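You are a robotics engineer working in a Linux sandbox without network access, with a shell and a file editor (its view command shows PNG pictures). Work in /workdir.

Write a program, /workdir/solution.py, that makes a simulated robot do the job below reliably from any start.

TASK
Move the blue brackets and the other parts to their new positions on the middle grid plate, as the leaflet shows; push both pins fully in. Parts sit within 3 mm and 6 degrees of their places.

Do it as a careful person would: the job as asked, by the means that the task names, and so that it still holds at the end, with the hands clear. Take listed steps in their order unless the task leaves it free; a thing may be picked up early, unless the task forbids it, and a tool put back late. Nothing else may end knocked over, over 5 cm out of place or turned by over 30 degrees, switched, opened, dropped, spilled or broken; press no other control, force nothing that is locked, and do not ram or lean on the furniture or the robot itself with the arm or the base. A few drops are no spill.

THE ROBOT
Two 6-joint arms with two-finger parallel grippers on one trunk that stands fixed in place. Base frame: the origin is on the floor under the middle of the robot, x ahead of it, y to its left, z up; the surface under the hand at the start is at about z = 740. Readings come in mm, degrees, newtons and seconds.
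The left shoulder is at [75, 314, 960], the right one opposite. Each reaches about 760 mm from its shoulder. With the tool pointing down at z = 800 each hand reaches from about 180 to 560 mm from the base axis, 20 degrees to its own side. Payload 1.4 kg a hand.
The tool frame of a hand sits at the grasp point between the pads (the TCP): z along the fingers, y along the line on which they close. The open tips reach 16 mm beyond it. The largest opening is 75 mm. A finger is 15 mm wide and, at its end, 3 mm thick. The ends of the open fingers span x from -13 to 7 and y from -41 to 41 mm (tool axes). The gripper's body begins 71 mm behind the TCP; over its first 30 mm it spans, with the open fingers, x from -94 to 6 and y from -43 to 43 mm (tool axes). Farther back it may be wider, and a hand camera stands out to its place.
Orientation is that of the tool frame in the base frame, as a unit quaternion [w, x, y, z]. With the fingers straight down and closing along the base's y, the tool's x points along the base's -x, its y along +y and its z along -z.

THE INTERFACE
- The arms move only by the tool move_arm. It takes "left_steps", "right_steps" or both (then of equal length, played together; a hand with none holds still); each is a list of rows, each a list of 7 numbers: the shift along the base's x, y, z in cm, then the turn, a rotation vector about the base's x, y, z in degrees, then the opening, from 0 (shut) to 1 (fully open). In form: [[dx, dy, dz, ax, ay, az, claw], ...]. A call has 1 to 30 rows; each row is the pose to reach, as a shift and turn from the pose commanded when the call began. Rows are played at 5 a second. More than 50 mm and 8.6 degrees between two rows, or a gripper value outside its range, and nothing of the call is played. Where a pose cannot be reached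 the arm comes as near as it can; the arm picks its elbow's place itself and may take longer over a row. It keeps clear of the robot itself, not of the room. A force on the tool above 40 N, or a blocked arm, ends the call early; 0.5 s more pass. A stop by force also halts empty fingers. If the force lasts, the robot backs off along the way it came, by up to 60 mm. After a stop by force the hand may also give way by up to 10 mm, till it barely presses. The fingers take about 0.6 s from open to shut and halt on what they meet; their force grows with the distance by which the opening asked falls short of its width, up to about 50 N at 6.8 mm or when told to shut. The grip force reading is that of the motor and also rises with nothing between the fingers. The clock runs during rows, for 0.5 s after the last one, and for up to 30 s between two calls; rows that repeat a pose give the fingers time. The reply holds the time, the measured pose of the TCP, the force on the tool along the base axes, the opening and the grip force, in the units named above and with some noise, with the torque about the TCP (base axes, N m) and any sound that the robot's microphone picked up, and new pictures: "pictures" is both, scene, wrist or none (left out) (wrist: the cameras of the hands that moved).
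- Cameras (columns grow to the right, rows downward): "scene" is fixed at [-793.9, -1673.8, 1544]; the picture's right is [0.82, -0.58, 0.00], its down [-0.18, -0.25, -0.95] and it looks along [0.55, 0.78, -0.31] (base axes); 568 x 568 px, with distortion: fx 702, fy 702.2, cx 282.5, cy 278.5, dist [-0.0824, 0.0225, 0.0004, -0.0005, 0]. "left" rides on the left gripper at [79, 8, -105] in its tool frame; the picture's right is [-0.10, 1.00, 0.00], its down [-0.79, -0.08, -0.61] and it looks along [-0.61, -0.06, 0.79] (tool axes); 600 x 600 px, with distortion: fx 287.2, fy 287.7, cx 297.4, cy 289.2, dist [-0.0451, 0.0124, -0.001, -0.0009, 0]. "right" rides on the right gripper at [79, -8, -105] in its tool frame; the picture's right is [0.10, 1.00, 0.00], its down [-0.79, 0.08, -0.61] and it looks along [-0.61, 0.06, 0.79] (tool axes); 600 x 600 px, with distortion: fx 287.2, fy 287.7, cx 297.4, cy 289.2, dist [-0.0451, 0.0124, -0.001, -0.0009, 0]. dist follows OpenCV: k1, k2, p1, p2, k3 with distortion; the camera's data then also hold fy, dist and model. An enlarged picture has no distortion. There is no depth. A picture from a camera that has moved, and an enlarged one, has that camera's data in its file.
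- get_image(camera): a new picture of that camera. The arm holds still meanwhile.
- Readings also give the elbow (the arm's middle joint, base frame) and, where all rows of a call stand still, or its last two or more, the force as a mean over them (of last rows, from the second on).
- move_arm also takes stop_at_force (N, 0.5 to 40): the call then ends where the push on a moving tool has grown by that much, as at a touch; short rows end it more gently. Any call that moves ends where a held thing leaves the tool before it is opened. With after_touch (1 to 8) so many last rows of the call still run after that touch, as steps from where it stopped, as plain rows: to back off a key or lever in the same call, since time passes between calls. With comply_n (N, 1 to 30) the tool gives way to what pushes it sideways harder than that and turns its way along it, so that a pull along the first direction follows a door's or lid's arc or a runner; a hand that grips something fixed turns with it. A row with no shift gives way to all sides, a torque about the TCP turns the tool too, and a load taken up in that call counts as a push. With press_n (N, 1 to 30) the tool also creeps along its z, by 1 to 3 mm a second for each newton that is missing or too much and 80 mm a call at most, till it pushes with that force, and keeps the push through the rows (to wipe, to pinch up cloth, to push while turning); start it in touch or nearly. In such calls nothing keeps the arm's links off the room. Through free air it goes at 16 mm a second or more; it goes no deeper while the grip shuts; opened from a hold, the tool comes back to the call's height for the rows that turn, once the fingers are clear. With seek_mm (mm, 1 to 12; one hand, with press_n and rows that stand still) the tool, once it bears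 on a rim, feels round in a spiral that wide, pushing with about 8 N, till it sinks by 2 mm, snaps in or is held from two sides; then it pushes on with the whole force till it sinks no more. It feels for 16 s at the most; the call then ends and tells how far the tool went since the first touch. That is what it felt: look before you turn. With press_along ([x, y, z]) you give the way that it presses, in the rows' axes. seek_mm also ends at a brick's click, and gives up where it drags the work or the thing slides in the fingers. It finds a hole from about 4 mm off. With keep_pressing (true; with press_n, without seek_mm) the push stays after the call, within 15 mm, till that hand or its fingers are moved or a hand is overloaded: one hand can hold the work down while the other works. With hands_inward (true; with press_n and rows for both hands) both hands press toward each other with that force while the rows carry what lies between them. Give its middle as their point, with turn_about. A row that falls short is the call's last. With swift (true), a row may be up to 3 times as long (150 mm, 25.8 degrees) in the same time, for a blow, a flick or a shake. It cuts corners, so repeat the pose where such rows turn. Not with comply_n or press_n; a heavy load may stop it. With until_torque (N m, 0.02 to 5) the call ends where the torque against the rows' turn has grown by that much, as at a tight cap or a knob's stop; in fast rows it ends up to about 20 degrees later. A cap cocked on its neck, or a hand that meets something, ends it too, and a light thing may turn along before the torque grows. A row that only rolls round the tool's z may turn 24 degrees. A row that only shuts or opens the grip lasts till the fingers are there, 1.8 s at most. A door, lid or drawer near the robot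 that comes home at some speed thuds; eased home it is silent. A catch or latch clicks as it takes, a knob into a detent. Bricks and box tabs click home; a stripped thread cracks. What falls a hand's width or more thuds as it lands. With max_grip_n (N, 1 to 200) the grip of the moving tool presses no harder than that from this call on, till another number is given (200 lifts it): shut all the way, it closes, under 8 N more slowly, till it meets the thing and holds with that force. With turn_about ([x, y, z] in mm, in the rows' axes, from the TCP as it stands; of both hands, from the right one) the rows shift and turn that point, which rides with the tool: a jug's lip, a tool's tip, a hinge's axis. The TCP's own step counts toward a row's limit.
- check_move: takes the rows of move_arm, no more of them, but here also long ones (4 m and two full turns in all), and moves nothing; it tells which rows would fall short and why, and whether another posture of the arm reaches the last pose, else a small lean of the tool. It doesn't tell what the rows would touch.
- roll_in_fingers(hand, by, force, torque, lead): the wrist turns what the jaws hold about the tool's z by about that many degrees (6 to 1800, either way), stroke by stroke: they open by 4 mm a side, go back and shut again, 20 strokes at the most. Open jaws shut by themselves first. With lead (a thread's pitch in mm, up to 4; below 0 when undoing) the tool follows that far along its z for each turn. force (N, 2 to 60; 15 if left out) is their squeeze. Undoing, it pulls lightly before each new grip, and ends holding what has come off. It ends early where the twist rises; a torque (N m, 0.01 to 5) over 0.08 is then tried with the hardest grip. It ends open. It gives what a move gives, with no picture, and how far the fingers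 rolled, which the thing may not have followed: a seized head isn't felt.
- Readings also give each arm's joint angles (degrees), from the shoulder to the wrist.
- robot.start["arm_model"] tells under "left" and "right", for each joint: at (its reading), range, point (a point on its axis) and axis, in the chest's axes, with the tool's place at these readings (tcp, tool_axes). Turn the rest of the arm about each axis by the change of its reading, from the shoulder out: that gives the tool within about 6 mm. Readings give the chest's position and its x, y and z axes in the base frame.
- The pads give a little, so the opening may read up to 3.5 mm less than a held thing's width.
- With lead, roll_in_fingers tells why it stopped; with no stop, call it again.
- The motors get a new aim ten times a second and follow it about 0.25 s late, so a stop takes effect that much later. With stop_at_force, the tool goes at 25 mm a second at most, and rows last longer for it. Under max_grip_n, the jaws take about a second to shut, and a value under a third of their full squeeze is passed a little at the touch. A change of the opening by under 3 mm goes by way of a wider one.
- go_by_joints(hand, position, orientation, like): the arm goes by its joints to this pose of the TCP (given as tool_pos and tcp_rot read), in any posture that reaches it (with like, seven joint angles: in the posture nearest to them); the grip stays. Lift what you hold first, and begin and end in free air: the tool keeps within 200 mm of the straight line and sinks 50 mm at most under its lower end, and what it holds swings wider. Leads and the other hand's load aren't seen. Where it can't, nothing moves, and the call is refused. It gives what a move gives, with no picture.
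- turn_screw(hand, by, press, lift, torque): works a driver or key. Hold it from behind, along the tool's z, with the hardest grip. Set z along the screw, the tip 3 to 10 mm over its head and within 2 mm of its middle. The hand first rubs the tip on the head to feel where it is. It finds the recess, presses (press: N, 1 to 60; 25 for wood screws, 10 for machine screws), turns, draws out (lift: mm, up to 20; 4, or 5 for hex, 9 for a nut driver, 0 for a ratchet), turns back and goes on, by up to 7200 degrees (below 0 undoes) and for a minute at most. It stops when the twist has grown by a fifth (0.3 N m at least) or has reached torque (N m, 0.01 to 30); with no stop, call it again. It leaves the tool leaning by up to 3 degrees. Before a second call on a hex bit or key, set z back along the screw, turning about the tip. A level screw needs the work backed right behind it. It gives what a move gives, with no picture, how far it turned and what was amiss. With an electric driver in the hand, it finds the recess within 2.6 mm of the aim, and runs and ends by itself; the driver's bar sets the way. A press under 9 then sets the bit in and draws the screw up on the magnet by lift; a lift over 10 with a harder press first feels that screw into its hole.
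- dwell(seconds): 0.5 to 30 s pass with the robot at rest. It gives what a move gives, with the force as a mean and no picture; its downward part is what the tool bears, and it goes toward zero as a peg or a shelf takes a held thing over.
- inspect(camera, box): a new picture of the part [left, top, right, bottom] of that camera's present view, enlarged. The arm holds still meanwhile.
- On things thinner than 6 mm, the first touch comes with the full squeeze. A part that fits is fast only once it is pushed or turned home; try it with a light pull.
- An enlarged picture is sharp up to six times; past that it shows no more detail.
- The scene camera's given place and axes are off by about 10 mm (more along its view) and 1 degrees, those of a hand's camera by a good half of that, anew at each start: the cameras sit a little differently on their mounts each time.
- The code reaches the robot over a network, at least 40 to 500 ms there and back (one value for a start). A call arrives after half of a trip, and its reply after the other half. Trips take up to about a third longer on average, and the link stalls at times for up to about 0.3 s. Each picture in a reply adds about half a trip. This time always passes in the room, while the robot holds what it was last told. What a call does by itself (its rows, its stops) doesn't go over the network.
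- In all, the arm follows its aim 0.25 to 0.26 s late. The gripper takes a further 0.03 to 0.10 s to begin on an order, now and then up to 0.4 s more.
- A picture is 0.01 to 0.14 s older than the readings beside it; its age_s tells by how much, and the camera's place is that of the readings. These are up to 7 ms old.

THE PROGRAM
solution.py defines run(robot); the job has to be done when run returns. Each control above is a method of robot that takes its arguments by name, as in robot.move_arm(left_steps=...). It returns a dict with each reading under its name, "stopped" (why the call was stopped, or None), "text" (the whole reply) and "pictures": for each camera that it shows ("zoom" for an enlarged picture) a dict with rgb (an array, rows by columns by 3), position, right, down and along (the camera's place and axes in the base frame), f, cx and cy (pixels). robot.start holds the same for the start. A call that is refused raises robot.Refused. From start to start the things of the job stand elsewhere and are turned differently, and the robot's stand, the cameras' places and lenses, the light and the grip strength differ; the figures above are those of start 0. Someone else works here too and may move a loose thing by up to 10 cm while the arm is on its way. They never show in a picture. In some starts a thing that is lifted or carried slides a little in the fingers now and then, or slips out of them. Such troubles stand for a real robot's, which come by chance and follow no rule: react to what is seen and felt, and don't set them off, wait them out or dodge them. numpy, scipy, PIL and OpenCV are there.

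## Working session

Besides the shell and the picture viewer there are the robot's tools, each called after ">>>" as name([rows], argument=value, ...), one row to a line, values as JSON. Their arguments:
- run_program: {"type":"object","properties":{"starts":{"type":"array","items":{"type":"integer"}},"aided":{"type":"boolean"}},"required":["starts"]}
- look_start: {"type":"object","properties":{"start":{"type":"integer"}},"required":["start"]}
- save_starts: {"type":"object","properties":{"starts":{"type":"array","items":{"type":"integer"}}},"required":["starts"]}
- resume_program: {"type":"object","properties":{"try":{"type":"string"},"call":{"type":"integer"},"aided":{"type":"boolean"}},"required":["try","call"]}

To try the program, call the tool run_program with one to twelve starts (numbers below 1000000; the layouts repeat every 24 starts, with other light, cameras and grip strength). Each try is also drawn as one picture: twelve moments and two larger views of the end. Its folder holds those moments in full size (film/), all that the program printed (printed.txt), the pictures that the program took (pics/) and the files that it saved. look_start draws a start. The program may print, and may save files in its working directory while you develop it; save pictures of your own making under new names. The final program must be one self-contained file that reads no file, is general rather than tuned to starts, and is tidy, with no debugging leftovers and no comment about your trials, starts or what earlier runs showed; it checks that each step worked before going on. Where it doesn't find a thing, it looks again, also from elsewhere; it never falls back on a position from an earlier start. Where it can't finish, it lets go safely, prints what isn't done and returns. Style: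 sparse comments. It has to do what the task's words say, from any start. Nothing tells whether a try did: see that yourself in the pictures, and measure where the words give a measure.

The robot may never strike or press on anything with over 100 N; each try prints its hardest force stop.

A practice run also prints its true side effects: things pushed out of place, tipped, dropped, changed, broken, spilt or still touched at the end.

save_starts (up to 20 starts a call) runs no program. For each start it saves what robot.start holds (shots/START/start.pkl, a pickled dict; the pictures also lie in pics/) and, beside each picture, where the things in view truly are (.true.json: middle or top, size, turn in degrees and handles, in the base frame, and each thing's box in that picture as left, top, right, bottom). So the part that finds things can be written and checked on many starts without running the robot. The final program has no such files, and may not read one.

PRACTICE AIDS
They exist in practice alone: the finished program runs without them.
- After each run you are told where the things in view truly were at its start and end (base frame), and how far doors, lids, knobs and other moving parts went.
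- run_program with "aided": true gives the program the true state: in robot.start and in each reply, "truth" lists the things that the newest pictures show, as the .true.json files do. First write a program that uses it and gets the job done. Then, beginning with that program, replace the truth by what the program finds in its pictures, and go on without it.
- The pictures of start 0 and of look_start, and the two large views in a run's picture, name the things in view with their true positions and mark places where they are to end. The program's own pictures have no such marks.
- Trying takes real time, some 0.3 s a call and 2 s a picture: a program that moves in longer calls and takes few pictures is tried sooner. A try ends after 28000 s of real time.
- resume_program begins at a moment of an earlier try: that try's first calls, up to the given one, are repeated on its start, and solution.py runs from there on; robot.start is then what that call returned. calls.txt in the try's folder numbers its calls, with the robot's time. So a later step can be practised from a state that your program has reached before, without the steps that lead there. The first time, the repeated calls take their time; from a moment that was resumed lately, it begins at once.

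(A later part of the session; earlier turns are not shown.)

View /workdir/runs/021_start121/film.png

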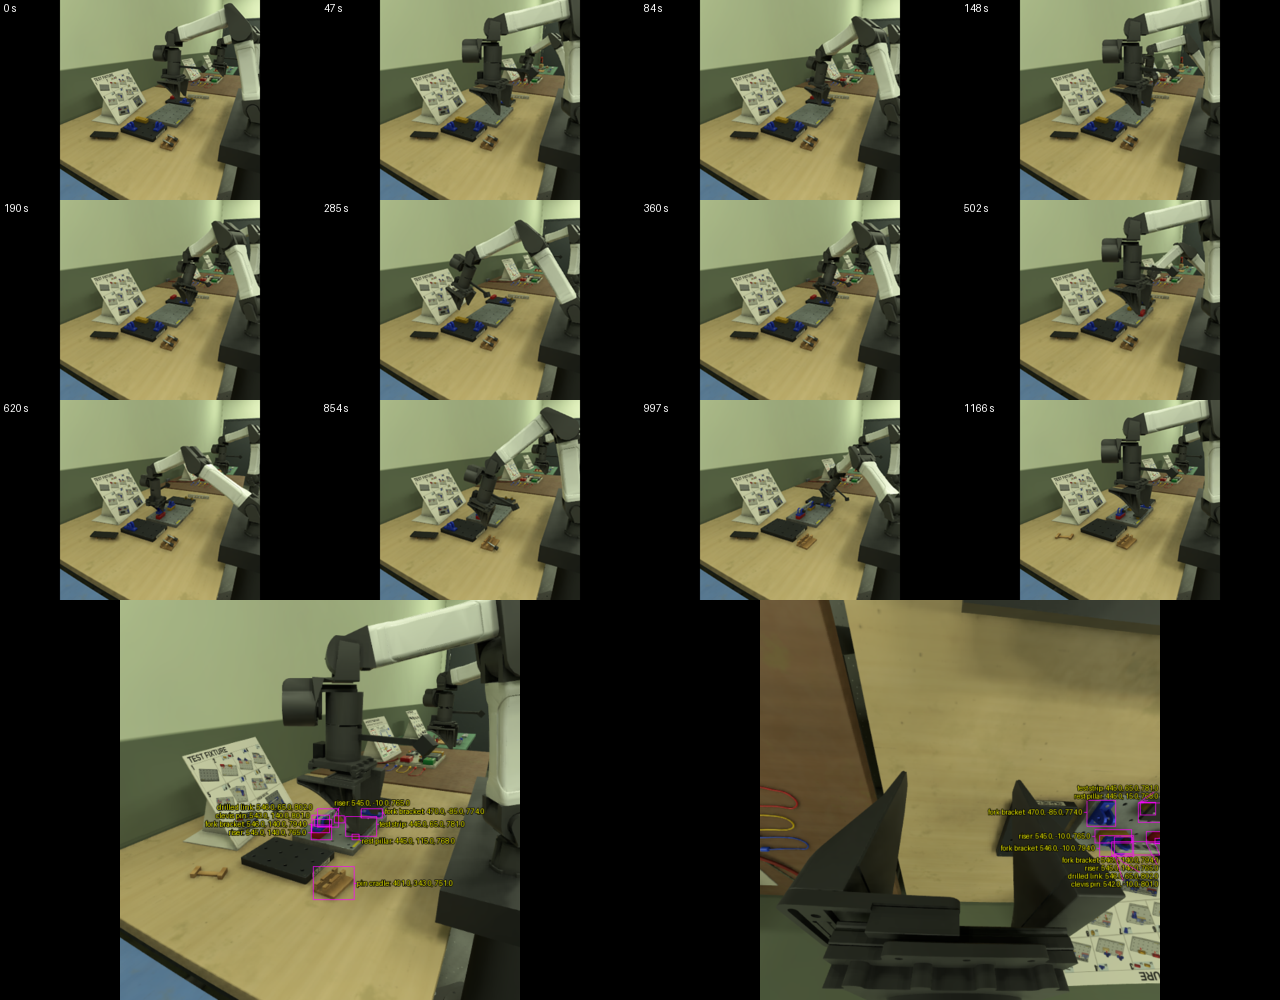

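```bash
cd /workdir && ls && wc -l src/*.py && cat build.py && cat src/a_head.py src/b_shapes.py src/c_view.py
```

```text
build.py
devlib.py
devtail.py
dims.py
dl.py
drops1.pkl
drops2.pkl
ed.py
exp1.py
exp2.py
fing.py
fix.pkl
kin.py
lab.py
lag.py
lag_13_left.npy
lag_13_right.npy
lag_14_left.npy
lag_14_right.npy
lg.sh
loc.pkl
mm.py
mont.py
o.png
o1.txt
o2.jpg
o2.png
o2.txt
opt.py
opt0.py
pics
runs
shots
snap
solution.py
src
src_v1
src_v2
src_v3
src_v4
start0
t1.py
t10.py
t11.py
t12.py
t13.py
t14.py
t15.py
t16.py
t17.py
t18.py
t19.py
t2.py
t20.py
t21.py
t3.py
t4.py
t5.py
t6.py
t7.py
t8.py
t9.py
v1.py
v2.py
v3.py
v4.py
v5.py
v6.py
v7.py
v8.py
views.pkl
vis0.py
w1.py
w2.py
w2b.py
w3.py
w4.py
w5.py
w6.py
w7.py
x1.py
x2.py
x3.py
   77 src/a_head.py
  117 src/b_shapes.py
   61 src/c_view.py
  139 src/d_fit.py
   56 src/e_models.py
  174 src/f_arm.py
  157 src/g_hand.py
  226 src/h_plan.py
  161 src/i_find.py
  333 src/j_bench.py
  181 src/k_hands.py
  159 src/m_job.py
 1841 total
import glob,sys,re
src=''.join(open(f).read() for f in sorted(glob.glob('/workdir/src/[a-z]_*.py')))
if len(sys.argv)>1:
    out=src+open('/workdir/devtail.py').read()+open(sys.argv[1]).read()
else:
    out=''.join(l for l in src.splitlines(True) if not l.rstrip().endswith('#dev')).rstrip()+'\n'
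open('/workdir/solution.py','w').write(out)
compile(out,'solution.py','exec');print(len(out.splitlines()),'lines')
"""Rebuilds the test fixture on the middle grid plate, guided by the hand cameras.

Poses are 4x4 matrices in mm. The hole grids fix where a camera truly is; parts are
found by fitting their outlines to the edges in its picture.
"""
import itertools
from collections import namedtuple
from functools import cached_property, lru_cache

import cv2
import numpy as np
from scipy.spatial import ConvexHull
from scipy.spatial.transform import Rotation

PITCH = 50.0
TABLE = 740.0
EYE = 23.1
WIDEST = 75.0
ATTEMPTS = 10
WORKSPACE = (200, -620), (800, 620)
PARKING, HANDOVER = 3.0, 6.0
LEAST_BEND = 25.0
EASE = 3.0
MOST_LAG = np.array([8, 8, 12, 3, 3, 3])
JOINTS = [0, 1, 3, 4, 5, 6]
MEETING = np.array([400.0, 0, 880])
PAD = np.array([-1.5, 0, 10])
UP = np.array([0.0, 0.0, 1.0])


# ---------------------------------------------------------------- poses

def pose(p=(0, 0, 0), turn=(0, 0, 0)):
    T = np.eye(4)
    T[:3, :3] = cv2.Rodrigues(np.radians(np.array(turn, float)))[0]
    T[:3, 3] = p
    return T


def inv(T):
    out = np.eye(4)
    out[:3, :3] = T[:3, :3].T
    out[:3, 3] = -T[:3, :3].T @ T[:3, 3]
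    return out


def apply(T, P):
    return np.asarray(P, float) @ T[:3, :3].T + T[:3, 3]


def nudge(T, d):
    """Shifts by d[:3] and turns by d[3:] degrees about the pose's origin, in base axes."""
    out = pose(T[:3, 3] + d[:3], d[3:] if len(d) > 3 else (0, 0, 0))
    out[:3, :3] = out[:3, :3] @ T[:3, :3]
    return out


def gap(A, B):
    """The nudge that takes B to A."""
    turn = Rotation.from_matrix(A[:3, :3] @ B[:3, :3].T).as_rotvec(degrees=True)
    return np.r_[A[:3, 3] - B[:3, 3], turn]


def norm(v):
    return np.linalg.norm(v, axis=-1)


def unit(v):
    return v / np.maximum(norm(v), 1e-9)[..., None]


def spread(sigmas, T=None):
    """Covariance of a pose from its sigmas along T's axes, or along the base's."""
    A = np.kron(np.eye(2), np.eye(3) if T is None else T[:3, :3])
    return A @ np.diag(np.square(np.array(sigmas, float))) @ A.T


# ---------------------------------------------------------------- shapes

def trace(ends, inner, eye, step):
    """Points along edges, their outward normals, and points that must be in sight for them."""
    run = ends[:, 1] - ends[:, 0]
    total = np.r_[0, np.cumsum(norm(run))]
    s = np.arange(step / 2, total[-1], step)
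    i = np.searchsorted(total, s) - 1
    P = ends[i, 0] + unit(run[i]) * (s - total[i])[:, None]
    N = unit(np.cross(run[i], P - eye))
    N *= np.sign(((P - inner) * N).sum(1))[:, None]
    return P, N, P + 0.3 * N + 1.2 * unit(eye - P)


class Solid:
    """A convex piece: its face planes, and its edges with the two faces at each."""
    tone = 0

    def __init__(self, points, drawn=True):
        hull = ConvexHull(points)
        self.drawn = drawn
        self.points = hull.points[hull.vertices]
        self.centre = self.points.mean(0)
        self.radius = norm(self.points - self.centre).max()
        _, first, face = np.unique(np.round(hull.equations, 3) + 0.0, axis=0,
                                   return_index=True, return_inverse=True)
        face = face.ravel()
        self.planes = hull.equations[first]
        edges = np.array([(*np.delete(hull.simplices[i], k), face[i], face[j])
                          for i, row in enumerate(hull.neighbors) for k, j in enumerate(row)
                          if face[i] < face[j]])
        self.ends = hull.points[edges[:, :2]]
        self.faces = edges[:, 2:]

    def depth(self, P):
        """Signed distance of points, below zero inside."""
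        return (P @ self.planes[:, :3].T + self.planes[:, 3]).max(-1)

    def blocks(self, eye, P, grow):
        a = self.planes[:, :3] @ eye + self.planes[:, 3] - grow
        b = (P - eye) @ self.planes[:, :3].T
        b[np.abs(b) < 1e-9] = 1e-9
        t = -a / b
        enter = np.where(b < 0, t, 0).max(1)
        leave = np.where(b > 0, t, 1).min(1)
        return enter < np.minimum(leave, 1)

    def outline(self, eye, step):
        front = self.planes[:, :3] @ eye + self.planes[:, 3] > 0
        return trace(self.ends[front[self.faces[:, 0]] != front[self.faces[:, 1]]], self.centre, eye, step)


class Wire:
    """A run of edges that is always seen as a silhouette."""
    drawn, tone = True, 0

    def __init__(self, points):
        self.centre = points.mean(0)
        self.ends = np.stack([points[:-1], points[1:]], 1)

    def outline(self, eye, step):
        return trace(self.ends, self.centre, eye, step)


class Ring:
    """A disc or a chamfered bore in a face; tone is -1 if darker inside, 1 if lighter."""
    drawn = True

    def __init__(self, centre, radius, tone=0, chamfer=0.0, axis=UP):
        self.centre, self.axis = np.array(centre, float), np.array(axis, float)
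        self.radius, self.tone, self.chamfer = radius, tone, chamfer
        u = unit(np.cross(self.axis, (1.0, 0.1, 0.2)))
        self.plane = np.array([u, np.cross(self.axis, u)])

    def outline(self, eye, step):
        out = arc(1, int(np.clip(9 * self.radius / step, 6, 24))) @ self.plane
        sight = unit(eye - self.centre)
        rise = sight @ self.axis
        rim = self.centre + (self.radius + self.chamfer) * out
        P = np.where((out @ sight > rise)[:, None], rim, rim - self.chamfer * (out + self.axis))
        N = unit(np.cross(np.cross(self.axis, out), P - eye))
        N *= np.sign((N * out).sum(1))[:, None]
        seen = slice(None if rise > 0.3 else 0)
        return P[seen], N[seen], rim[seen] + 0.4 * self.axis


def bevel(profile, lo, hi, c):
    """A convex outline drawn out from lo to hi along z, with chamfered rims."""
    profile = np.array(profile, float)
    side = unit(np.roll(profile, -1, 0) - profile)
    out = np.c_[side[:, 1], -side[:, 0]]
    out *= np.sign(((profile - profile.mean(0)) * out).sum(1))[:, None]
    both = out + np.roll(out, 1, 0)
    inner = profile - c * both / (both * out).sum(1)[:, None]
    return np.vstack([np.c_[ring, np.full(len(ring), z)] for ring, z in
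                      ((inner, lo), (profile, lo + c), (profile, hi - c), (inner, hi))])


def arc(r, n=24, lo=0.0, hi=360.0):
    a = np.radians(np.linspace(lo, hi, n, endpoint=hi - lo < 360))
    return r * np.c_[np.cos(a), np.sin(a)]


def slab(length, width, lo, hi, corner=1.5, c=0.6):
    centres = np.array([(1, 1), (-1, 1), (-1, -1), (1, -1)]) * (length / 2 - corner, width / 2 - corner)
    profile = np.vstack([p + arc(corner, 3, 90 * k, 90 * k + 90) for k, p in enumerate(centres)])
    return bevel(profile, lo, hi, c)


def lathe(*radius_at_z, n=20):
    return np.vstack([np.c_[arc(r, n), np.full(n, z)] for r, z in radius_at_z])


def box(x, y, z):
    return np.array(list(itertools.product(x, y, z)), float)


# ---------------------------------------------------------------- pictures

class View:
    """One picture with its lens, and the pose from which it is believed to be taken."""

    def __init__(self, picture):
        self.rgb = np.asarray(picture["rgb"], np.float32)
        self.smooth = cv2.GaussianBlur(self.rgb, (0, 0), 0.6)
        self.f = np.array([picture["f"], picture.get("fy", picture["f"])], float)
        self.c = np.array([picture["cx"], picture["cy"]], float)
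        self.dist = np.array(picture.get("dist", np.zeros(5)), float)
        axes = np.array([picture["right"], picture["down"], picture["along"]], float).T
        self.read = pose(picture["position"])
        self.read[:3, :3] = Rotation.from_matrix(axes).as_matrix()
        self.T = self.read

    @cached_property
    def edge_distance(self):
        """For each of eight edge directions, how far every pixel is from such an edge."""
        lifted = cv2.GaussianBlur(np.sqrt(self.rgb + 6) * 160, (0, 0), 1.0)
        gx, gy = cv2.Sobel(lifted, -1, 1, 0), cv2.Sobel(lifted, -1, 0, 1)
        best = np.hypot(gx, gy).argmax(2)[..., None]
        gx, gy = (np.take_along_axis(g, best, 2)[..., 0] for g in (gx, gy))
        edges = cv2.Canny(gx.astype(np.int16), gy.astype(np.int16), 130, 230, L2gradient=True) > 0
        angle = np.arctan2(gy, gx) * 8 / np.pi
        return np.stack([cv2.distanceTransform(np.uint8(~edges | (np.abs((angle - k + 4) % 8 - 4) > 1.1)),
                                               cv2.DIST_L2, 3) for k in range(8)])

    @property
    def eye(self):
        return self.T[:3, 3]

    def project(self, P):
        X = (P - self.eye) @ self.T[:3, :3]
        z = np.maximum(X[..., 2], 1e-3)
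        x, y = np.clip(X[..., 0] / z, -2, 2), np.clip(X[..., 1] / z, -2, 2)
        k1, k2, p1, p2, k3 = self.dist
        r = x * x + y * y
        g = 1 + r * (k1 + r * (k2 + r * k3))
        return np.stack([x * g + 2 * p1 * x * y + p2 * (r + 2 * x * x),
                         y * g + p1 * (r + 2 * y * y) + 2 * p2 * x * y], -1) * self.f + self.c

    def inside(self, uv, margin=3):
        size = np.array(self.rgb.shape[1::-1])
        return ((uv > margin) & (uv < size - 1 - margin)).all(-1)

    def rays(self, uv):
        K = np.array([[self.f[0], 0, self.c[0]], [0, self.f[1], self.c[1]], [0, 0, 1]])
        xy = cv2.undistortPoints(np.array(uv, float).reshape(-1, 1, 2), K, self.dist).reshape(-1, 2)
        return unit(np.c_[xy, np.ones(len(xy))] @ self.T[:3, :3].T)

    def on_level(self, uv, z):
        rays = self.rays(uv)
        return self.eye + rays * ((z - self.eye[2]) / np.minimum(rays[:, 2], -0.02))[:, None]

    def sample(self, uv, image=None):
        uv = uv.astype(np.float32)
        return cv2.remap(self.smooth if image is None else image, uv[..., 0], uv[..., 1],
                         cv2.INTER_LINEAR, borderMode=cv2.BORDER_REPLICATE)
```

```bash
cd /workdir && cat src/d_fit.py src/e_models.py
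```

```text
# ---------------------------------------------------------------- fitting outlines to edges

class Thing:
    """A model (solids and rings) at a pose; grow widens what it is taken to hide."""

    def __init__(self, name, model, T, grow=0.0):
        self.name, self.model, self.T, self.grow = name, model, T, grow
        self.solids = [piece for piece in model if isinstance(piece, Solid)]

    @cached_property
    def radius(self):
        return max(norm(solid.points).max() for solid in self.solids)

    def at(self, T):
        return Thing(self.name, self.model, T, self.grow)

    def hides(self, eye, P, grow):
        back = inv(self.T)
        eye, P = apply(back, eye), apply(back, P)
        sight = unit(P - eye)
        hidden = np.zeros(len(P), bool)
        for solid in self.solids:
            near = norm(np.cross(solid.centre - eye, sight)) < solid.radius + 2 * grow
            if near.any():
                hidden[near] |= solid.blocks(eye, P[near], grow)
        return hidden

    def depth(self, P, within=15.0):
        P = apply(inv(self.T), P)
        depth = np.full(len(P), float(within))
        for solid in self.solids:
            near = norm(P - solid.centre) < solid.radius + within
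            if near.any():
                depth[near] = np.minimum(depth[near], solid.depth(P[near]))
        return depth


class Outline:
    """The visible edge points of some things, and how a nudge about pivot moves them."""

    def __init__(self, view, things, others, pivot, step):
        rows = [np.zeros((0, 10))]
        for thing in things:
            eye = apply(inv(thing.T), view.eye)
            for piece in thing.model:
                if piece.drawn:
                    P, N, lit = piece.outline(eye, max(step * norm(piece.centre - eye) / view.f[0], 0.5))
                    rows.append(np.c_[apply(thing.T, P), N @ thing.T[:3, :3].T, apply(thing.T, lit),
                                      np.full(len(P), piece.tone)])
        rows = np.vstack(rows)
        keep = view.inside(view.project(rows[:, :3]), 5) & ((rows[:, :3] - view.eye) @ view.T[:3, 2] > 25)
        for thing, grow in [(t, 0.0) for t in things] + [(t, t.grow) for t in others]:
            keep[keep] = ~thing.hides(view.eye, rows[keep, 6:9], grow)
        self.P, N, self.tone = rows[keep, :3], rows[keep, 3:6], rows[keep, 9]
        self.uv = view.project(self.P)
        by_shift = np.stack([view.project(self.P + 0.1 * e) - self.uv for e in np.eye(3)], -1) / 0.1
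        self.motion = np.concatenate([by_shift, np.radians(np.cross((self.P - pivot)[:, None], by_shift))], -1)
        along = unit(np.einsum("nij,nj->ni", by_shift, np.cross(N, self.P - view.eye)))
        across = along[:, ::-1] * (1, -1)
        scale = np.einsum("ni,nij,nj->n", across, by_shift, N)
        self.normal, self.scale = across * np.sign(scale)[:, None], np.abs(scale)
        self.J = np.einsum("ni,nij->nj", self.normal, self.motion)

    def search(self, view, cov, centre):
        """Beam search for the nudge that lays the points on edges of their direction."""
        pick = np.linspace(0, len(self.uv) - 1, min(len(self.uv), 220)).astype(int)
        L = np.linalg.cholesky(cov + 1e-9 * np.eye(6))
        A = (self.motion[pick] @ L).reshape(-1, 6)
        _, reach, axes = np.linalg.svd(A, full_matrices=False)
        reach, L, A = reach / np.sqrt(len(pick)), L @ axes.T, (A @ axes.T).astype(np.float32)
        uv = (self.uv[pick] + self.motion[pick] @ centre).astype(np.float32)
        bins = np.round(np.arctan2(self.normal[pick, 1], self.normal[pick, 0]) * 8 / np.pi).astype(int) % 8
        distance = view.edge_distance
        rng = np.random.default_rng(0)
        tolerance = np.clip(reach[0] / 5, 1.5, 7)
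        z = 1.3 * rng.standard_normal((5000 if reach[0] > 10 else 1500, 6))
        while True:
            at = uv + (z.astype(np.float32) @ A.T).reshape(len(z), -1, 2) + 0.5
            d = distance[bins, at[..., 1].astype(int).clip(0, distance.shape[1] - 1),
                         at[..., 0].astype(int).clip(0, distance.shape[2] - 1)]
            score = (1 / (1 + (d / tolerance) ** 2)).mean(1) - 0.004 * (z ** 2).sum(1)
            if tolerance < 1.2:
                return centre + L @ z[score.argmax()]
            best = z[np.argsort(-score)[:40]]
            jitter = np.minimum(0.6 * tolerance / np.maximum(reach, 1e-6), 0.6)
            z = np.vstack([best, (best + jitter * rng.standard_normal((45, *best.shape))).reshape(-1, 6)])
            tolerance *= 0.72

    def measure(self, view, span):
        """Offset of the best edge along each normal in pixels, and its weight."""
        s = np.arange(-span - 1, span + 1.01, 0.5)
        line = self.uv[:, None] + s[:, None] * self.normal[:, None]
        side = 0.8 * self.normal[:, None, ::-1] * (1, -1)
        profile = (view.sample(line - side) + view.sample(line) + view.sample(line + side)) / 3
        change = profile[:, 2:] - profile[:, :-2]
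        strength = norm(change) * (self.tone[:, None] * change.sum(2) <= 0)
        a, b, c = strength[:, :-2], strength[:, 1:-1], strength[:, 2:]
        merit = b * ((b >= a) & (b > c)) * np.exp(-0.5 * (s[2:-2] / (0.7 * span)) ** 2)
        n, k = np.arange(len(merit)), merit.argmax(1)
        a, b, c = a[n, k], b[n, k], c[n, k]
        offset = s[2:-2][k] + 0.25 * (a - c) / np.minimum(a - 2 * b + c, -1e-6) * (merit[n, k] > 0)
        contrast = b / np.sqrt(profile.mean((1, 2)) + 6) * (merit[n, k] > 0)
        return offset, np.clip((contrast - 0.3) / 0.9, 0, 1)


class Fit:
    """Moves things as one body, within cov about pivot, till their outlines lie on edges."""

    def __init__(self, view, things, others, pivot, cov, step=5.0):
        self.move, self.support, self.info = np.eye(4), 0.0, np.zeros((6, 6))
        self.cov, self.nudge, d = cov, np.zeros(6), np.zeros(6)
        prior, frame = np.linalg.inv(cov + 1e-9 * np.eye(6)), pose(pivot)
        left = cov
        for span in (None, None, 3.0, 2.0, 2.0):
            moved = [t.at(self.move @ t.T) for t in things]
            outline = Outline(view, moved, others, pivot + d[:3], step)
            self.count = len(outline.uv)
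            if self.count < 12:
                self.move, self.support = np.eye(4), 0.0
                return
            if span is None:
                if np.einsum("ni,ij,nj->n", outline.J, left, outline.J).mean() < 1.5:
                    continue
                change, left = outline.search(view, left, np.zeros(6)), cov / 25
            else:
                offset, weight = outline.measure(view, span)
                sigma = np.hypot(0.3, 0.2 * outline.scale)
                change = np.zeros(6)
                for _ in range(5):
                    miss = (offset - outline.J @ change) / sigma
                    w = weight / sigma ** 2 / (1 + (miss / span) ** 2) ** 2 * min(1, (25 / self.count) ** 0.7)
                    self.info = outline.J.T * w @ outline.J
                    change = np.linalg.solve(self.info + prior, outline.J.T @ (w * offset) - prior @ d)
                self.support = ((weight > 0) & (np.abs(miss) < 2.8)).mean()
            d = gap(nudge(nudge(frame, d), change), frame)
            self.move = nudge(frame, d) @ inv(frame)
        self.nudge, self.cov = d, np.linalg.inv(self.info + prior)


# ---------------------------------------------------------------- the kit (origin at the seat, x along the part)

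def grid(nx, ny):
    return box(np.arange(nx) - (nx - 1) / 2, np.arange(ny) - (ny - 1) / 2, [0]) * PITCH


def peg(x):
    return Solid(lathe((4, 0), (4, -7), (2.6, -10), n=12) + (x, 0, 0))


def plate_model(nx, ny):
    return [Solid(slab(nx * PITCH - 0.2, ny * PITCH - 0.2, -20, 0, 4, 0.8)),
            *(Ring(p, 4.2, -1, 1.2) for p in grid(nx, ny))]


def riser_model():
    return [Solid(slab(74, 28, 0, 20, 2)), peg(-25), peg(25), *(Ring((x, 0, 20), 4.1, -1, 1.2) for x in (-25, 25))]


def bracket_model():
    profile = np.vstack([[(-17, 7), (17, 7)], arc(14, 13, 5, 175) + (0, EYE)])
    lugs = [Solid(bevel(profile, y, y + 7, 0.5)[:, [0, 2, 1]]) for y in (-14, 7)]
    return [Solid(slab(70, 28, 0, 9, 2)), *lugs, peg(-25), peg(25), *(Ring((x, 0, 9.2), 4, 1) for x in (-25, 25))]


def pillar_model():
    return [Solid(lathe((9.4, 0), (10, 0.6), (10, 17.6), (9.4, 18.2), n=28)),
            Solid(lathe((3, 17), (3, 24.5), (1.5, 27), n=12)), peg(0)]


def link_model():
    return [Solid(slab(180, 26, -6, 6, 4)[:, [0, 2, 1]] + (0, 0, 13)),
            *(Ring((x, 6 * side, 13), 7, 0, 1.2, (0, side, 0)) for x in (-36, -12, 12, 36) for side in (-1, 1))]


def strip_model():
    return [Solid(slab(130, 50, 0, 6, 3, 0.4)), *(Ring((x, 0, 6), 3.6, 0, 1) for x in (-50, 50))]


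def pin_model():
    """Its origin is under the head, and x runs to the tip."""
    return [Solid(lathe((7.3, -16), (8, -15.3), (8, -0.5), (7.5, 0))[:, [2, 0, 1]]),
            Solid(lathe((4, -1), (4, 31), (1.8, 38), n=12)[:, [2, 0, 1]])]


def cradle_model():
    """The room that the cradle may take up to either side of one of its pins."""
    rails = [Solid(box(x, y, (4, top)), drawn=False) for x, top in (((7, 15), 19), ((29, 37), 23))
             for y in ((-69, -4.5), (4.5, 69))]
    return [Solid(box((-16.5, 39.5), (-69, 69), (0, 7)), drawn=False), *rails]


HOLE = Solid(lathe((6.5, 0), (6.5, -0.5), n=10))
TRUNK = Thing("trunk", [Solid(box((-200, 185), (-400, 400), (-120, 120)), drawn=False)], pose(TABLE * UP))
```

```bash
cd /workdir && cat src/f_arm.py src/g_hand.py
```

```text
# ---------------------------------------------------------------- the arms

class Chain:
    """Kinematics of one arm: a turret, three pitch joints and a two-axis wrist."""

    def __init__(self, start, hand):
        model = start["arm_model"][hand]
        chest = pose(start["chest position"])
        chest[:3, :3] = Rotation.from_matrix(np.array(start["chest axes"]).T).as_matrix()
        self.at, self.range = np.array(model["at"])[JOINTS], np.array(model["range"])[JOINTS]
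        self.points = P = apply(chest, np.array(model["point"])[JOINTS])
        self.axes = unit(np.array(model["axis"])[JOINTS] @ chest[:3, :3].T)
        tool = pose(model["tcp"])
        tool[:3, :3] = Rotation.from_matrix(np.array(model["tool_axes"]).T).as_matrix()
        self.tool = chest @ tool
        wrist = P[5] + self.axes[5] * ((P[4] - P[5]) @ self.axes[5])
        self.wrist = apply(inv(self.tool), wrist)
        self.shoulder = np.array([norm(P[1, :2] - P[0, :2]), P[1, 2]])
        self.links = norm(np.diff([P[1], P[2], P[3], wrist], axis=0))
        out = unit(P[1] - P[0]) * (1, 1, 0)
        side = np.cross(UP, out)
        self.sense = np.sign((self.axes * [UP, side, side, side, out, self.tool[:3, 2]]).sum(1))
        self.zero = np.zeros(6)
        self.zero = self.at - self.solve(self.tool)

    def forward(self, q):
        """The tool's pose, and the joints' points and axes."""
        T, points, axes = np.eye(4), [], []
        for point, axis, angle in zip(self.points, self.axes, q - self.at):
            points.append(apply(T, point))
            axes.append(T[:3, :3] @ axis)
            T = T @ pose(point, axis * angle) @ pose(-point)
        return T @ self.tool, np.array(points), np.array(axes)

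    def solve(self, T, bend=0.0):
        """Joint angles with the elbow up; the tool is drawn in till the elbow has that bend."""
        wrist, x, z = apply(T, self.wrist), T[:3, 0], T[:3, 2]
        dx, dy = wrist[:2] - self.points[0, :2]
        out = np.array([dx, dy, 0]) / np.hypot(dx, dy)
        side = np.array([-out[1], out[0], 0])
        hang = np.arctan2(z @ out, -z[2])
        upper, fore, last = self.links
        r = np.hypot(dx, dy) - last * np.sin(hang) - self.shoulder[0]
        h = wrist[2] + last * np.cos(hang) - self.shoulder[1]
        span = upper ** 2 + fore ** 2 + 2 * upper * fore * np.cos(np.radians(bend))
        r = min(r, np.sqrt(max(span - h * h, 0)))
        elbow = np.arccos(np.clip((r * r + h * h - upper ** 2 - fore ** 2) / (2 * upper * fore), -1, 1))
        pitch = np.arctan2(r, h) - np.arctan2(fore * np.sin(elbow), upper + fore * np.cos(elbow))
        axis = out * np.cos(hang) + UP * np.sin(hang)
        return self.zero + self.sense * np.degrees([
            np.arctan2(dy, dx), pitch, elbow, np.pi - hang - pitch - elbow,
            np.arcsin(np.clip(z @ side, -1, 1)), np.arctan2(axis @ T[:3, 1], -axis @ x)])

    def slack(self, q):
        """Degrees to spare before a joint nears its limit or the elbow is nearly straight."""
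        return min((q - self.range[:, 0]).min() - 4, (self.range[:, 1] - q).min() - 4, (q[2] - self.zero[2] - LEAST_BEND) / 2)

    def within(self, q, margin):
        return np.clip(q, self.range[:, 0] + margin, self.range[:, 1] - margin)


class Arm:
    """One arm, with a Kalman filter on how its true pose differs from its readings.

    The state holds joint offsets, sag under gravity, shifts of the base and of the tool,
    and a passing error per joint. Backlash is followed from the way each joint last turned.
    """
    SIGMA = np.r_[2, 1.5, 1.5, 2, 2, 2, [0.8] * 6, 11, 11, 5, 1.5, 1.5, 1.5, 0.4, 0.4, 0.4]
    PASSING = np.array([0.08, 0.08, 0.12, 0.25, 0.2, 0.15])
    BACKLASH = np.array([0.115, 0.04, 0, 0, 0.04, 0.03])

    def __init__(self, robot, hand):
        self.robot, self.hand, self.chain = robot, hand, Chain(robot.start, hand)
        self.state, self.cov = np.zeros(27), np.diag(np.r_[self.SIGMA, self.PASSING] ** 2)
        self.lash, self.lag, self.q = np.zeros(6), np.zeros(6), self.chain.at
        self.take(robot.start)
        self.side = 1 if hand == "left" else -1
        self.home = pose((270, 440 * self.side, 980)) @ tool_turn(0, 0)
        self.aim, self.opening = self.read, WIDEST
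        self.mount = inv(self.read) @ View(robot.start["pictures"][hand]).read
        self.mount_cov = spread([3, 3, 7, 0.4, 0.4, 0.4], self.mount)
        self.held = self.held_width = self.grip = self.grip_cov = self.white = None

    def take(self, reply):
        self.read = pose(reply[self.hand + "_tool_pos"])
        self.read[:3, :3] = Rotation.from_quat(np.roll(reply[self.hand + "_tcp_rot"], -1)).as_matrix()
        self.width = reply[self.hand + "_gripper_width"]
        self.force = np.array(reply[self.hand + "_contact_force"])
        q = self.chain.solve(self.read)
        turned, self.q = q - self.q, q
        self.lash = np.clip(self.lash - turned, -self.BACKLASH, self.BACKLASH)
        kept = np.exp(-0.1 - norm(turned) / 25)
        fade = np.r_[np.ones(21), np.full(6, kept)]
        self.state *= fade
        self.cov = self.cov * np.outer(fade, fade) + np.diag(np.r_[np.zeros(21), self.PASSING ** 2 * (1 - kept ** 2)])

    def effect(self, q):
        """How the state shifts and turns the tool at these joint angles."""
        T, points, axes = self.chain.forward(q)
        J = np.vstack([np.radians(np.cross(axes, T[:3, 3] - points)).T, axes.T])
        lever = (axes * np.cross(UP, apply(T, (-40, 0, -90)) - points)).sum(1) / 400
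        return np.hstack([J, J * lever, np.eye(6)[:, :3], np.kron(np.eye(2), T[:3, :3]), J])

    def error(self, q, lash=0.0):
        H = self.effect(q)
        return H @ self.state + H[:, :6] @ (lash + np.zeros(6))

    @property
    def T(self):
        return nudge(self.read, self.error(self.q, self.lash))

    @property
    def doubt(self):
        H = self.effect(self.q)
        return H @ self.cov @ H.T

    def learn(self, true, cov):
        """Takes in a tool pose that was fitted with self.doubt as its prior."""
        H, doubt = self.effect(self.q), self.doubt
        gain = self.cov @ H.T @ np.linalg.inv(doubt)
        for _ in range(2):
            self.state += gain @ gap(true, self.T)
        self.cov -= gain @ (doubt - cov) @ gain.T

    def reading_for(self, T, rounds=2):
        read = T
        for _ in range(rounds):
            read = nudge(T, -self.error(self.chain.solve(read, LEAST_BEND / 2)))
        return read

    def play(self, aims, opening=None, picture=False, **options):
        """Plays commanded poses as rows; returns the reply of the last call."""
        self.opening = self.opening if opening is None else float(np.clip(opening, 0, WIDEST))
        for first in range(0, len(aims), 30):
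            part = aims[first:first + 30]
            rows = [[*map(float, gap(aim, self.aim) * (0.1, 0.1, 0.1, 1, 1, 1)), self.opening / WIDEST] for aim in part]
            shown = "wrist" if picture and first + 30 >= len(aims) else "none"
            reply = self.robot.move_arm(**{self.hand + "_steps": rows}, pictures=shown, **options)
            self.take(reply)
            self.aim = part[-1]
            if reply["stopped"] or "out of reach" in reply["text"]:
                self.aim = self.read
                break
        return reply

    def line(self, goal, step=8.0):
        d = gap(goal, self.aim)
        n = int(np.ceil(max(norm(d[:3]) / step, norm(d[3:]) / 4, 1)))
        return [nudge(self.aim, d * k / n) for k in range(1, n + 1)]

    def shift(self, d, step=8.0, **options):
        goal = nudge(self.aim, np.array(d, float))
        goal = self.chain.forward(self.chain.within(self.chain.solve(goal, LEAST_BEND - 7), 1))[0]
        return self.play(self.line(goal, step) + [goal], **options)

    def correct(self, T, pressing=(0, 0, 0), **options):
        """Moves the true tool to T, allowing for its mean lag, except for what comes of pressing that way."""
        lag, way = gap(self.aim, self.read), np.r_[pressing, 0, 0, 0]
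        self.lag = np.clip(self.lag + 0.5 * (lag - self.lag - way * (way @ (lag - self.lag))), -MOST_LAG, MOST_LAG)
        return self.shift(gap(T, self.T) + self.lag - lag, **options)

    def unbend(self):
        """Goes by the joints to a higher pose well within their limits."""
        q = self.chain.within(self.chain.solve(nudge(self.read, 70 * UP), LEAST_BEND + 10), 12)
        T = self.chain.forward(q)[0]
        turn = np.roll(Rotation.from_matrix(T[:3, :3]).as_quat(), 1)
        self.take(self.robot.go_by_joints(hand=self.hand, position=T[:3, 3].tolist(), orientation=turn.tolist(),
                                          like=np.insert(q, 2, 0).tolist()))
        self.aim = T

    def snap(self):
        return View(self.robot.get_image(camera=self.hand)["pictures"][self.hand])


# ---------------------------------------------------------------- the gripper (tool axes)

FINGER = np.array([(16, -8.2, 3.2), (-8.3, -29, 7.4), (-34, -53, 18.1), (-47, -77, 25), (-56, -97, 30)])
FINGER_FRONT = 5.0
CAMERA_BOX = (73, 99), (-21, 21), (-134, -106)
WRIST_BOX = (-75, -13), (-30, 30), (-230, -130)


def tool_turn(yaw, lean, tilt=0.0):
    """The tool pointing down, leaning toward yaw with its camera behind."""
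    return pose(turn=(0, 0, yaw)) @ pose(turn=(tilt, 0, 0)) @ pose(turn=(0, 180 - lean, 0))


def finger_section(z, width, side):
    back, thick = (np.interp(-z, -FINGER[:, 0], FINGER[:, k]) for k in (1, 2))
    return back, side * width / 2, side * (width / 2 + thick)


def finger_edges(width):
    return [Wire(np.array([(5, 18.1, -34), (5, 7.4, -8.3), (5, 3.2, 16), (5, -0.5, 16), (-8.1, 0, 16), (-43.6, 0, -34)])
                 * (1, side, 1) + (0, side * width / 2, 0)) for side in (-1, 1)]


@lru_cache(None)
def hand_model(width, whole=False):
    """The fingers and the body that the hand's camera sees; if whole, the camera and the wrist too."""
    def section(z, side):
        back, inner, outer = finger_section(z, width, side)
        return box((back, FINGER_FRONT), (inner, outer), [z])

    pieces = [np.vstack([section(a, side), section(b, side)]) for side in (-1, 1) for a, b in ((16, -8.3), (-8.3, -56))]
    pieces.append(box((-97, 9), (-max(46, width / 2 + 33), max(46, width / 2 + 33)), (-130, -51)))
    if whole:
        pieces += [box(*CAMERA_BOX), box((9, 73), (-21, 21), (-150, -115)), box(*WRIST_BOX)]
    return [Solid(points, drawn=False) for points in pieces]


@lru_cache(None)
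def hand_points(width):
    """Points on the fingers, the body and the camera, for clearance checks."""
    points = [box(np.linspace(-97, 7, 7), np.linspace(-1, 1, 7) * max(44, width / 2 + 31), (-55, -87)),
              *(box(*(np.linspace(*ends, 3) for ends in size)) for size in (CAMERA_BOX, WRIST_BOX))]
    for z, side in itertools.product((16, 11, 5, -2, -9, -17, -25, -34, -47), (-1, 1)):
        back, inner, outer = finger_section(z, width, side)
        points.append(box(np.linspace(back, FINGER_FRONT, int((FINGER_FRONT - back) / 9) + 2), (inner, outer), [z]))
    return np.vstack(points)


# ---------------------------------------------------------------- grasps

Grasp = namedtuple("Grasp", "cost width opening taking holding")
Grasp.__doc__ = "The tool's pose on a part as it takes it, and once the part lies flat on the pads."
FLIPS = [(0, 0, 0), (0, 0, 180), (180, 0, 0), (0, 180, 0)]
ACROSS = {"x": pose(turn=(0, 0, 90)), "y": pose(), "z": pose(turn=(90, 0, 0))}


class Kind:
    """A sort of part: its shape and the grasps that it allows.

    sides is how low the fingertips go on it and where its flanks end; lead is how far it goes into
    its seat, mates are the points that meet the seat, turns the poses that look the same.
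    pinches, as (axis, width, spots), are other places to take it by when it lies askew.
    It is fed to its seat through the heights in feed, till it is less than down above it and
    less than play beside it; let go, it must lie within snug. Its first tinted solids have its colour.
    flats, as (turn, height of its outline), are the ways in which it lies on a level surface.
    """

    def __init__(self, model, width, sides, lead, mates, pinches, shifts=(0,), tilts=(0,), turns=FLIPS[:2],
                 tinted=1, feed=(6, -2, -7, -12), down=0.9, play=2.5, snug=2.0, flats=()):
        self.model, self.width, self.sides, self.pinches = model, width, sides, pinches
        self.feed, self.down, self.play, self.snug, self.flats = feed, down, play, snug, flats
        self.lead, self.mates = lead, np.array(mates, float)
        self.grasps = [Grasp(((lean - 8) / 28) ** 2 + ((shift - shifts[0]) / 28) ** 2 + abs(tilt) / 4 + 2 * (tilt != 0),
                             width, min(width + 18, WIDEST), self.upright(lean, shift, tilt), self.upright(lean, shift, 0))
                       for lean, shift, tilt in itertools.product(range(-35, 51, 5), shifts, tilts)]
        self.grasps.sort(key=lambda grasp: grasp.cost)
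        solids = [piece for piece in model if isinstance(piece, Solid)]
        self.corners = np.vstack([solid.points for solid in solids])
        self.body = Solid(np.round(np.vstack([solid.points for solid in solids[:tinted]]))).points
        self.points = np.vstack([np.linspace(a, b, int(norm(b - a) / 9) + 2) for solid in solids
                                 for a, b in solid.ends if norm(b - a) > 2.2])
        self.points = np.unique(np.round(self.points / 2) * 2, axis=0)
        self.centre = (self.corners.min(0) + self.corners.max(0)) / 2
        self.radius = norm(self.corners - self.centre).max()
        self.turns = [pose(self.centre, turn) @ pose(-self.centre) for turn in turns]

    def upright(self, lean, shift, tilt):
        G = tool_turn(0, lean, tilt)
        G[:3, 3] = (shift, 0, 0) - apply(G, PAD)
        G[2, 3] += self.sides[0] - apply(G, box((-8.2, 5), (-self.width / 2, self.width / 2), [16]))[:, 2].min()
        G[:3, 3] -= G[:3, 1] * (G[:3, 1] @ (G[:3, 3] - (shift, 0, np.mean(self.sides))))
        return G

    def way_out(self, seat):
        return -seat[:3, 0] if self is PIN else UP

    def apart(self, A, B):
        """How far the part's farthest point is from its place in B, taking equal poses as one."""
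        return min(norm(apply(A @ turn, self.corners) - apply(B, self.corners)).max() for turn in self.turns)

    def meets(self, G, opening):
        hand, part = Thing("hand", hand_model(opening), G), Thing("part", self.model, inv(G))
        return hand.depth(self.points, 2).min() < -1 or part.depth(hand_points(opening), 2).min() < 1

    def bearing(self, G, width):
        """The lesser of the areas in mm² by which the two pads bear on the part."""
        pads = [box(range(-7, 5, 2), [side * (width / 2 - 1)], range(15, -6, -2)) for side in (-1, 1)]
        return min(4 * (Thing("part", self.model, inv(G)).depth(pad, 1) < 0).sum() for pad in pads)

    @cached_property
    def all_grasps(self):
        grasps = list(self.grasps)
        for axis, width, spots in self.pinches:
            for spot, angle, flip, shallow in itertools.product(spots, range(0, 360, 15), (0, 180), (0, 3)):
                at = pose(spot) @ ACROSS[axis] @ pose(turn=(0, angle, 0)) @ pose(turn=(0, 0, flip))
                G = at @ pose(-PAD - shallow * UP)
                area = self.bearing(G, width)
                if area < 18 or self.meets(G, width + 3):
                    continue
                base = 1.8 + (60 / area) ** 2 + norm(spot - self.centre) / 30
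                for margin, tilts in ((7, (0, 16)), (14, (0, 16)), (26, (31, 45))):
                    opening = min(width + margin, WIDEST)
                    if not self.meets(G, opening):
                        for tilt in np.union1d(tilts, np.negative(tilts)):
                            taking = at @ pose(turn=(tilt, 0, 0)) @ inv(at) @ G
                            if tilt == 0 or self.bearing(taking, width * np.cos(np.radians(tilt))) >= 18:
                                cost = base + 4 * (opening < width + 8) + abs(tilt) / 8 + 5 * (abs(tilt) > 20)
                                grasps.append(Grasp(cost, width, opening, taking, G))
        return sorted(grasps, key=lambda grasp: grasp.cost)


TILTS = (0, -7, 7, -11, 11, -14, 14, -17, 17)
PEGS = [(-25, 0, -10), (25, 0, -10)]
BY_PEG = [("x", 8, [(25, 0, -6)]), ("y", 8, [(25, 0, -6)])]
RISER = Kind(riser_model(), 28, (5, 20), 10, PEGS,
             [("y", 28, [*box((0, 22), [0], (7, 13)), (33, 0, 10)]),
              ("z", 20, [*box((0, 11), (-6, 6), [10]), *box([0], (-12, 12), [10])]), *BY_PEG], (0, -12, 12), TILTS)
BRACKET = Kind(bracket_model(), 28, (7, 30), 10, PEGS,
               [("y", 28, [(0, 0, 12), (0, 0, 20), (0, 0, 29), (26, 0, 4.5)]), ("z", 9, box([29], (-11, 11), [4.5])),
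                ("z", 37, box([0], (-9, 9), [18.5])), ("x", 29, box([0], (-9, 9), [22])),
                ("x", 70, box([0], (-6, 6), [4.5])), ("y", 7, [(0, 10.5, 31)]), *BY_PEG], tinted=3)
PILLAR = Kind(pillar_model(), 20, (3.5, 18), 10, [(0, 0, -10)],
              [("y", 20, box([0], [0], (3, 9, 15))), ("y", 8, [(0, 0, -6)]), ("y", 6, [(0, 0, 24)])],
              turns=[(0, 0, a) for a in range(0, 360, 15)])
LINK = Kind(link_model(), 12, (9, 26), 28, [(-75, 0, 0), (75, 0, 0)],
            [("y", 12, box((0, 40, 70), [0], (9, 17))), ("z", 26, box((0, 25, 45, 70), (-1.5, 1.5), [13]))],
            (0, -12, 12, -24, 24, -34, 34), turns=FLIPS, feed=(23, 14, 7, 2.5, 2.5, 2.5, 2.5), down=4, play=1.6, snug=2.8,
            flats=[((90, 0, 0), 11.5), ((0, 0, 0), 25.5)])
STRIP = Kind(strip_model(), 50, (-6, 6), 9, [(-50, 0, 0), (50, 0, 0)],
             [("y", 50, box((0, 25, 48), [0], (3, 6.5))), ("z", 6, [*box((0, 35), (-15, 15), [3]), (52, 0, 3)])],
             (0, -15, 15, -30, 30, -45, 45), turns=FLIPS, flats=[((0, 0, 0), 5.5)])
PIN = Kind(pin_model(), 16, (-5, 5), 38, [(38, 0, 0)],
           [("y", 16, [(-8, 0, 0)]), ("y", 8, box((12, 22), [0], [0]))], (-12.5,),
           turns=[(a, 0, 0) for a in range(0, 360, 10)], tinted=2, feed=(34, 26, 17, 8, 0, -7), down=4, snug=1.5,
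           flats=[((0, 7, 0), 7)])
```

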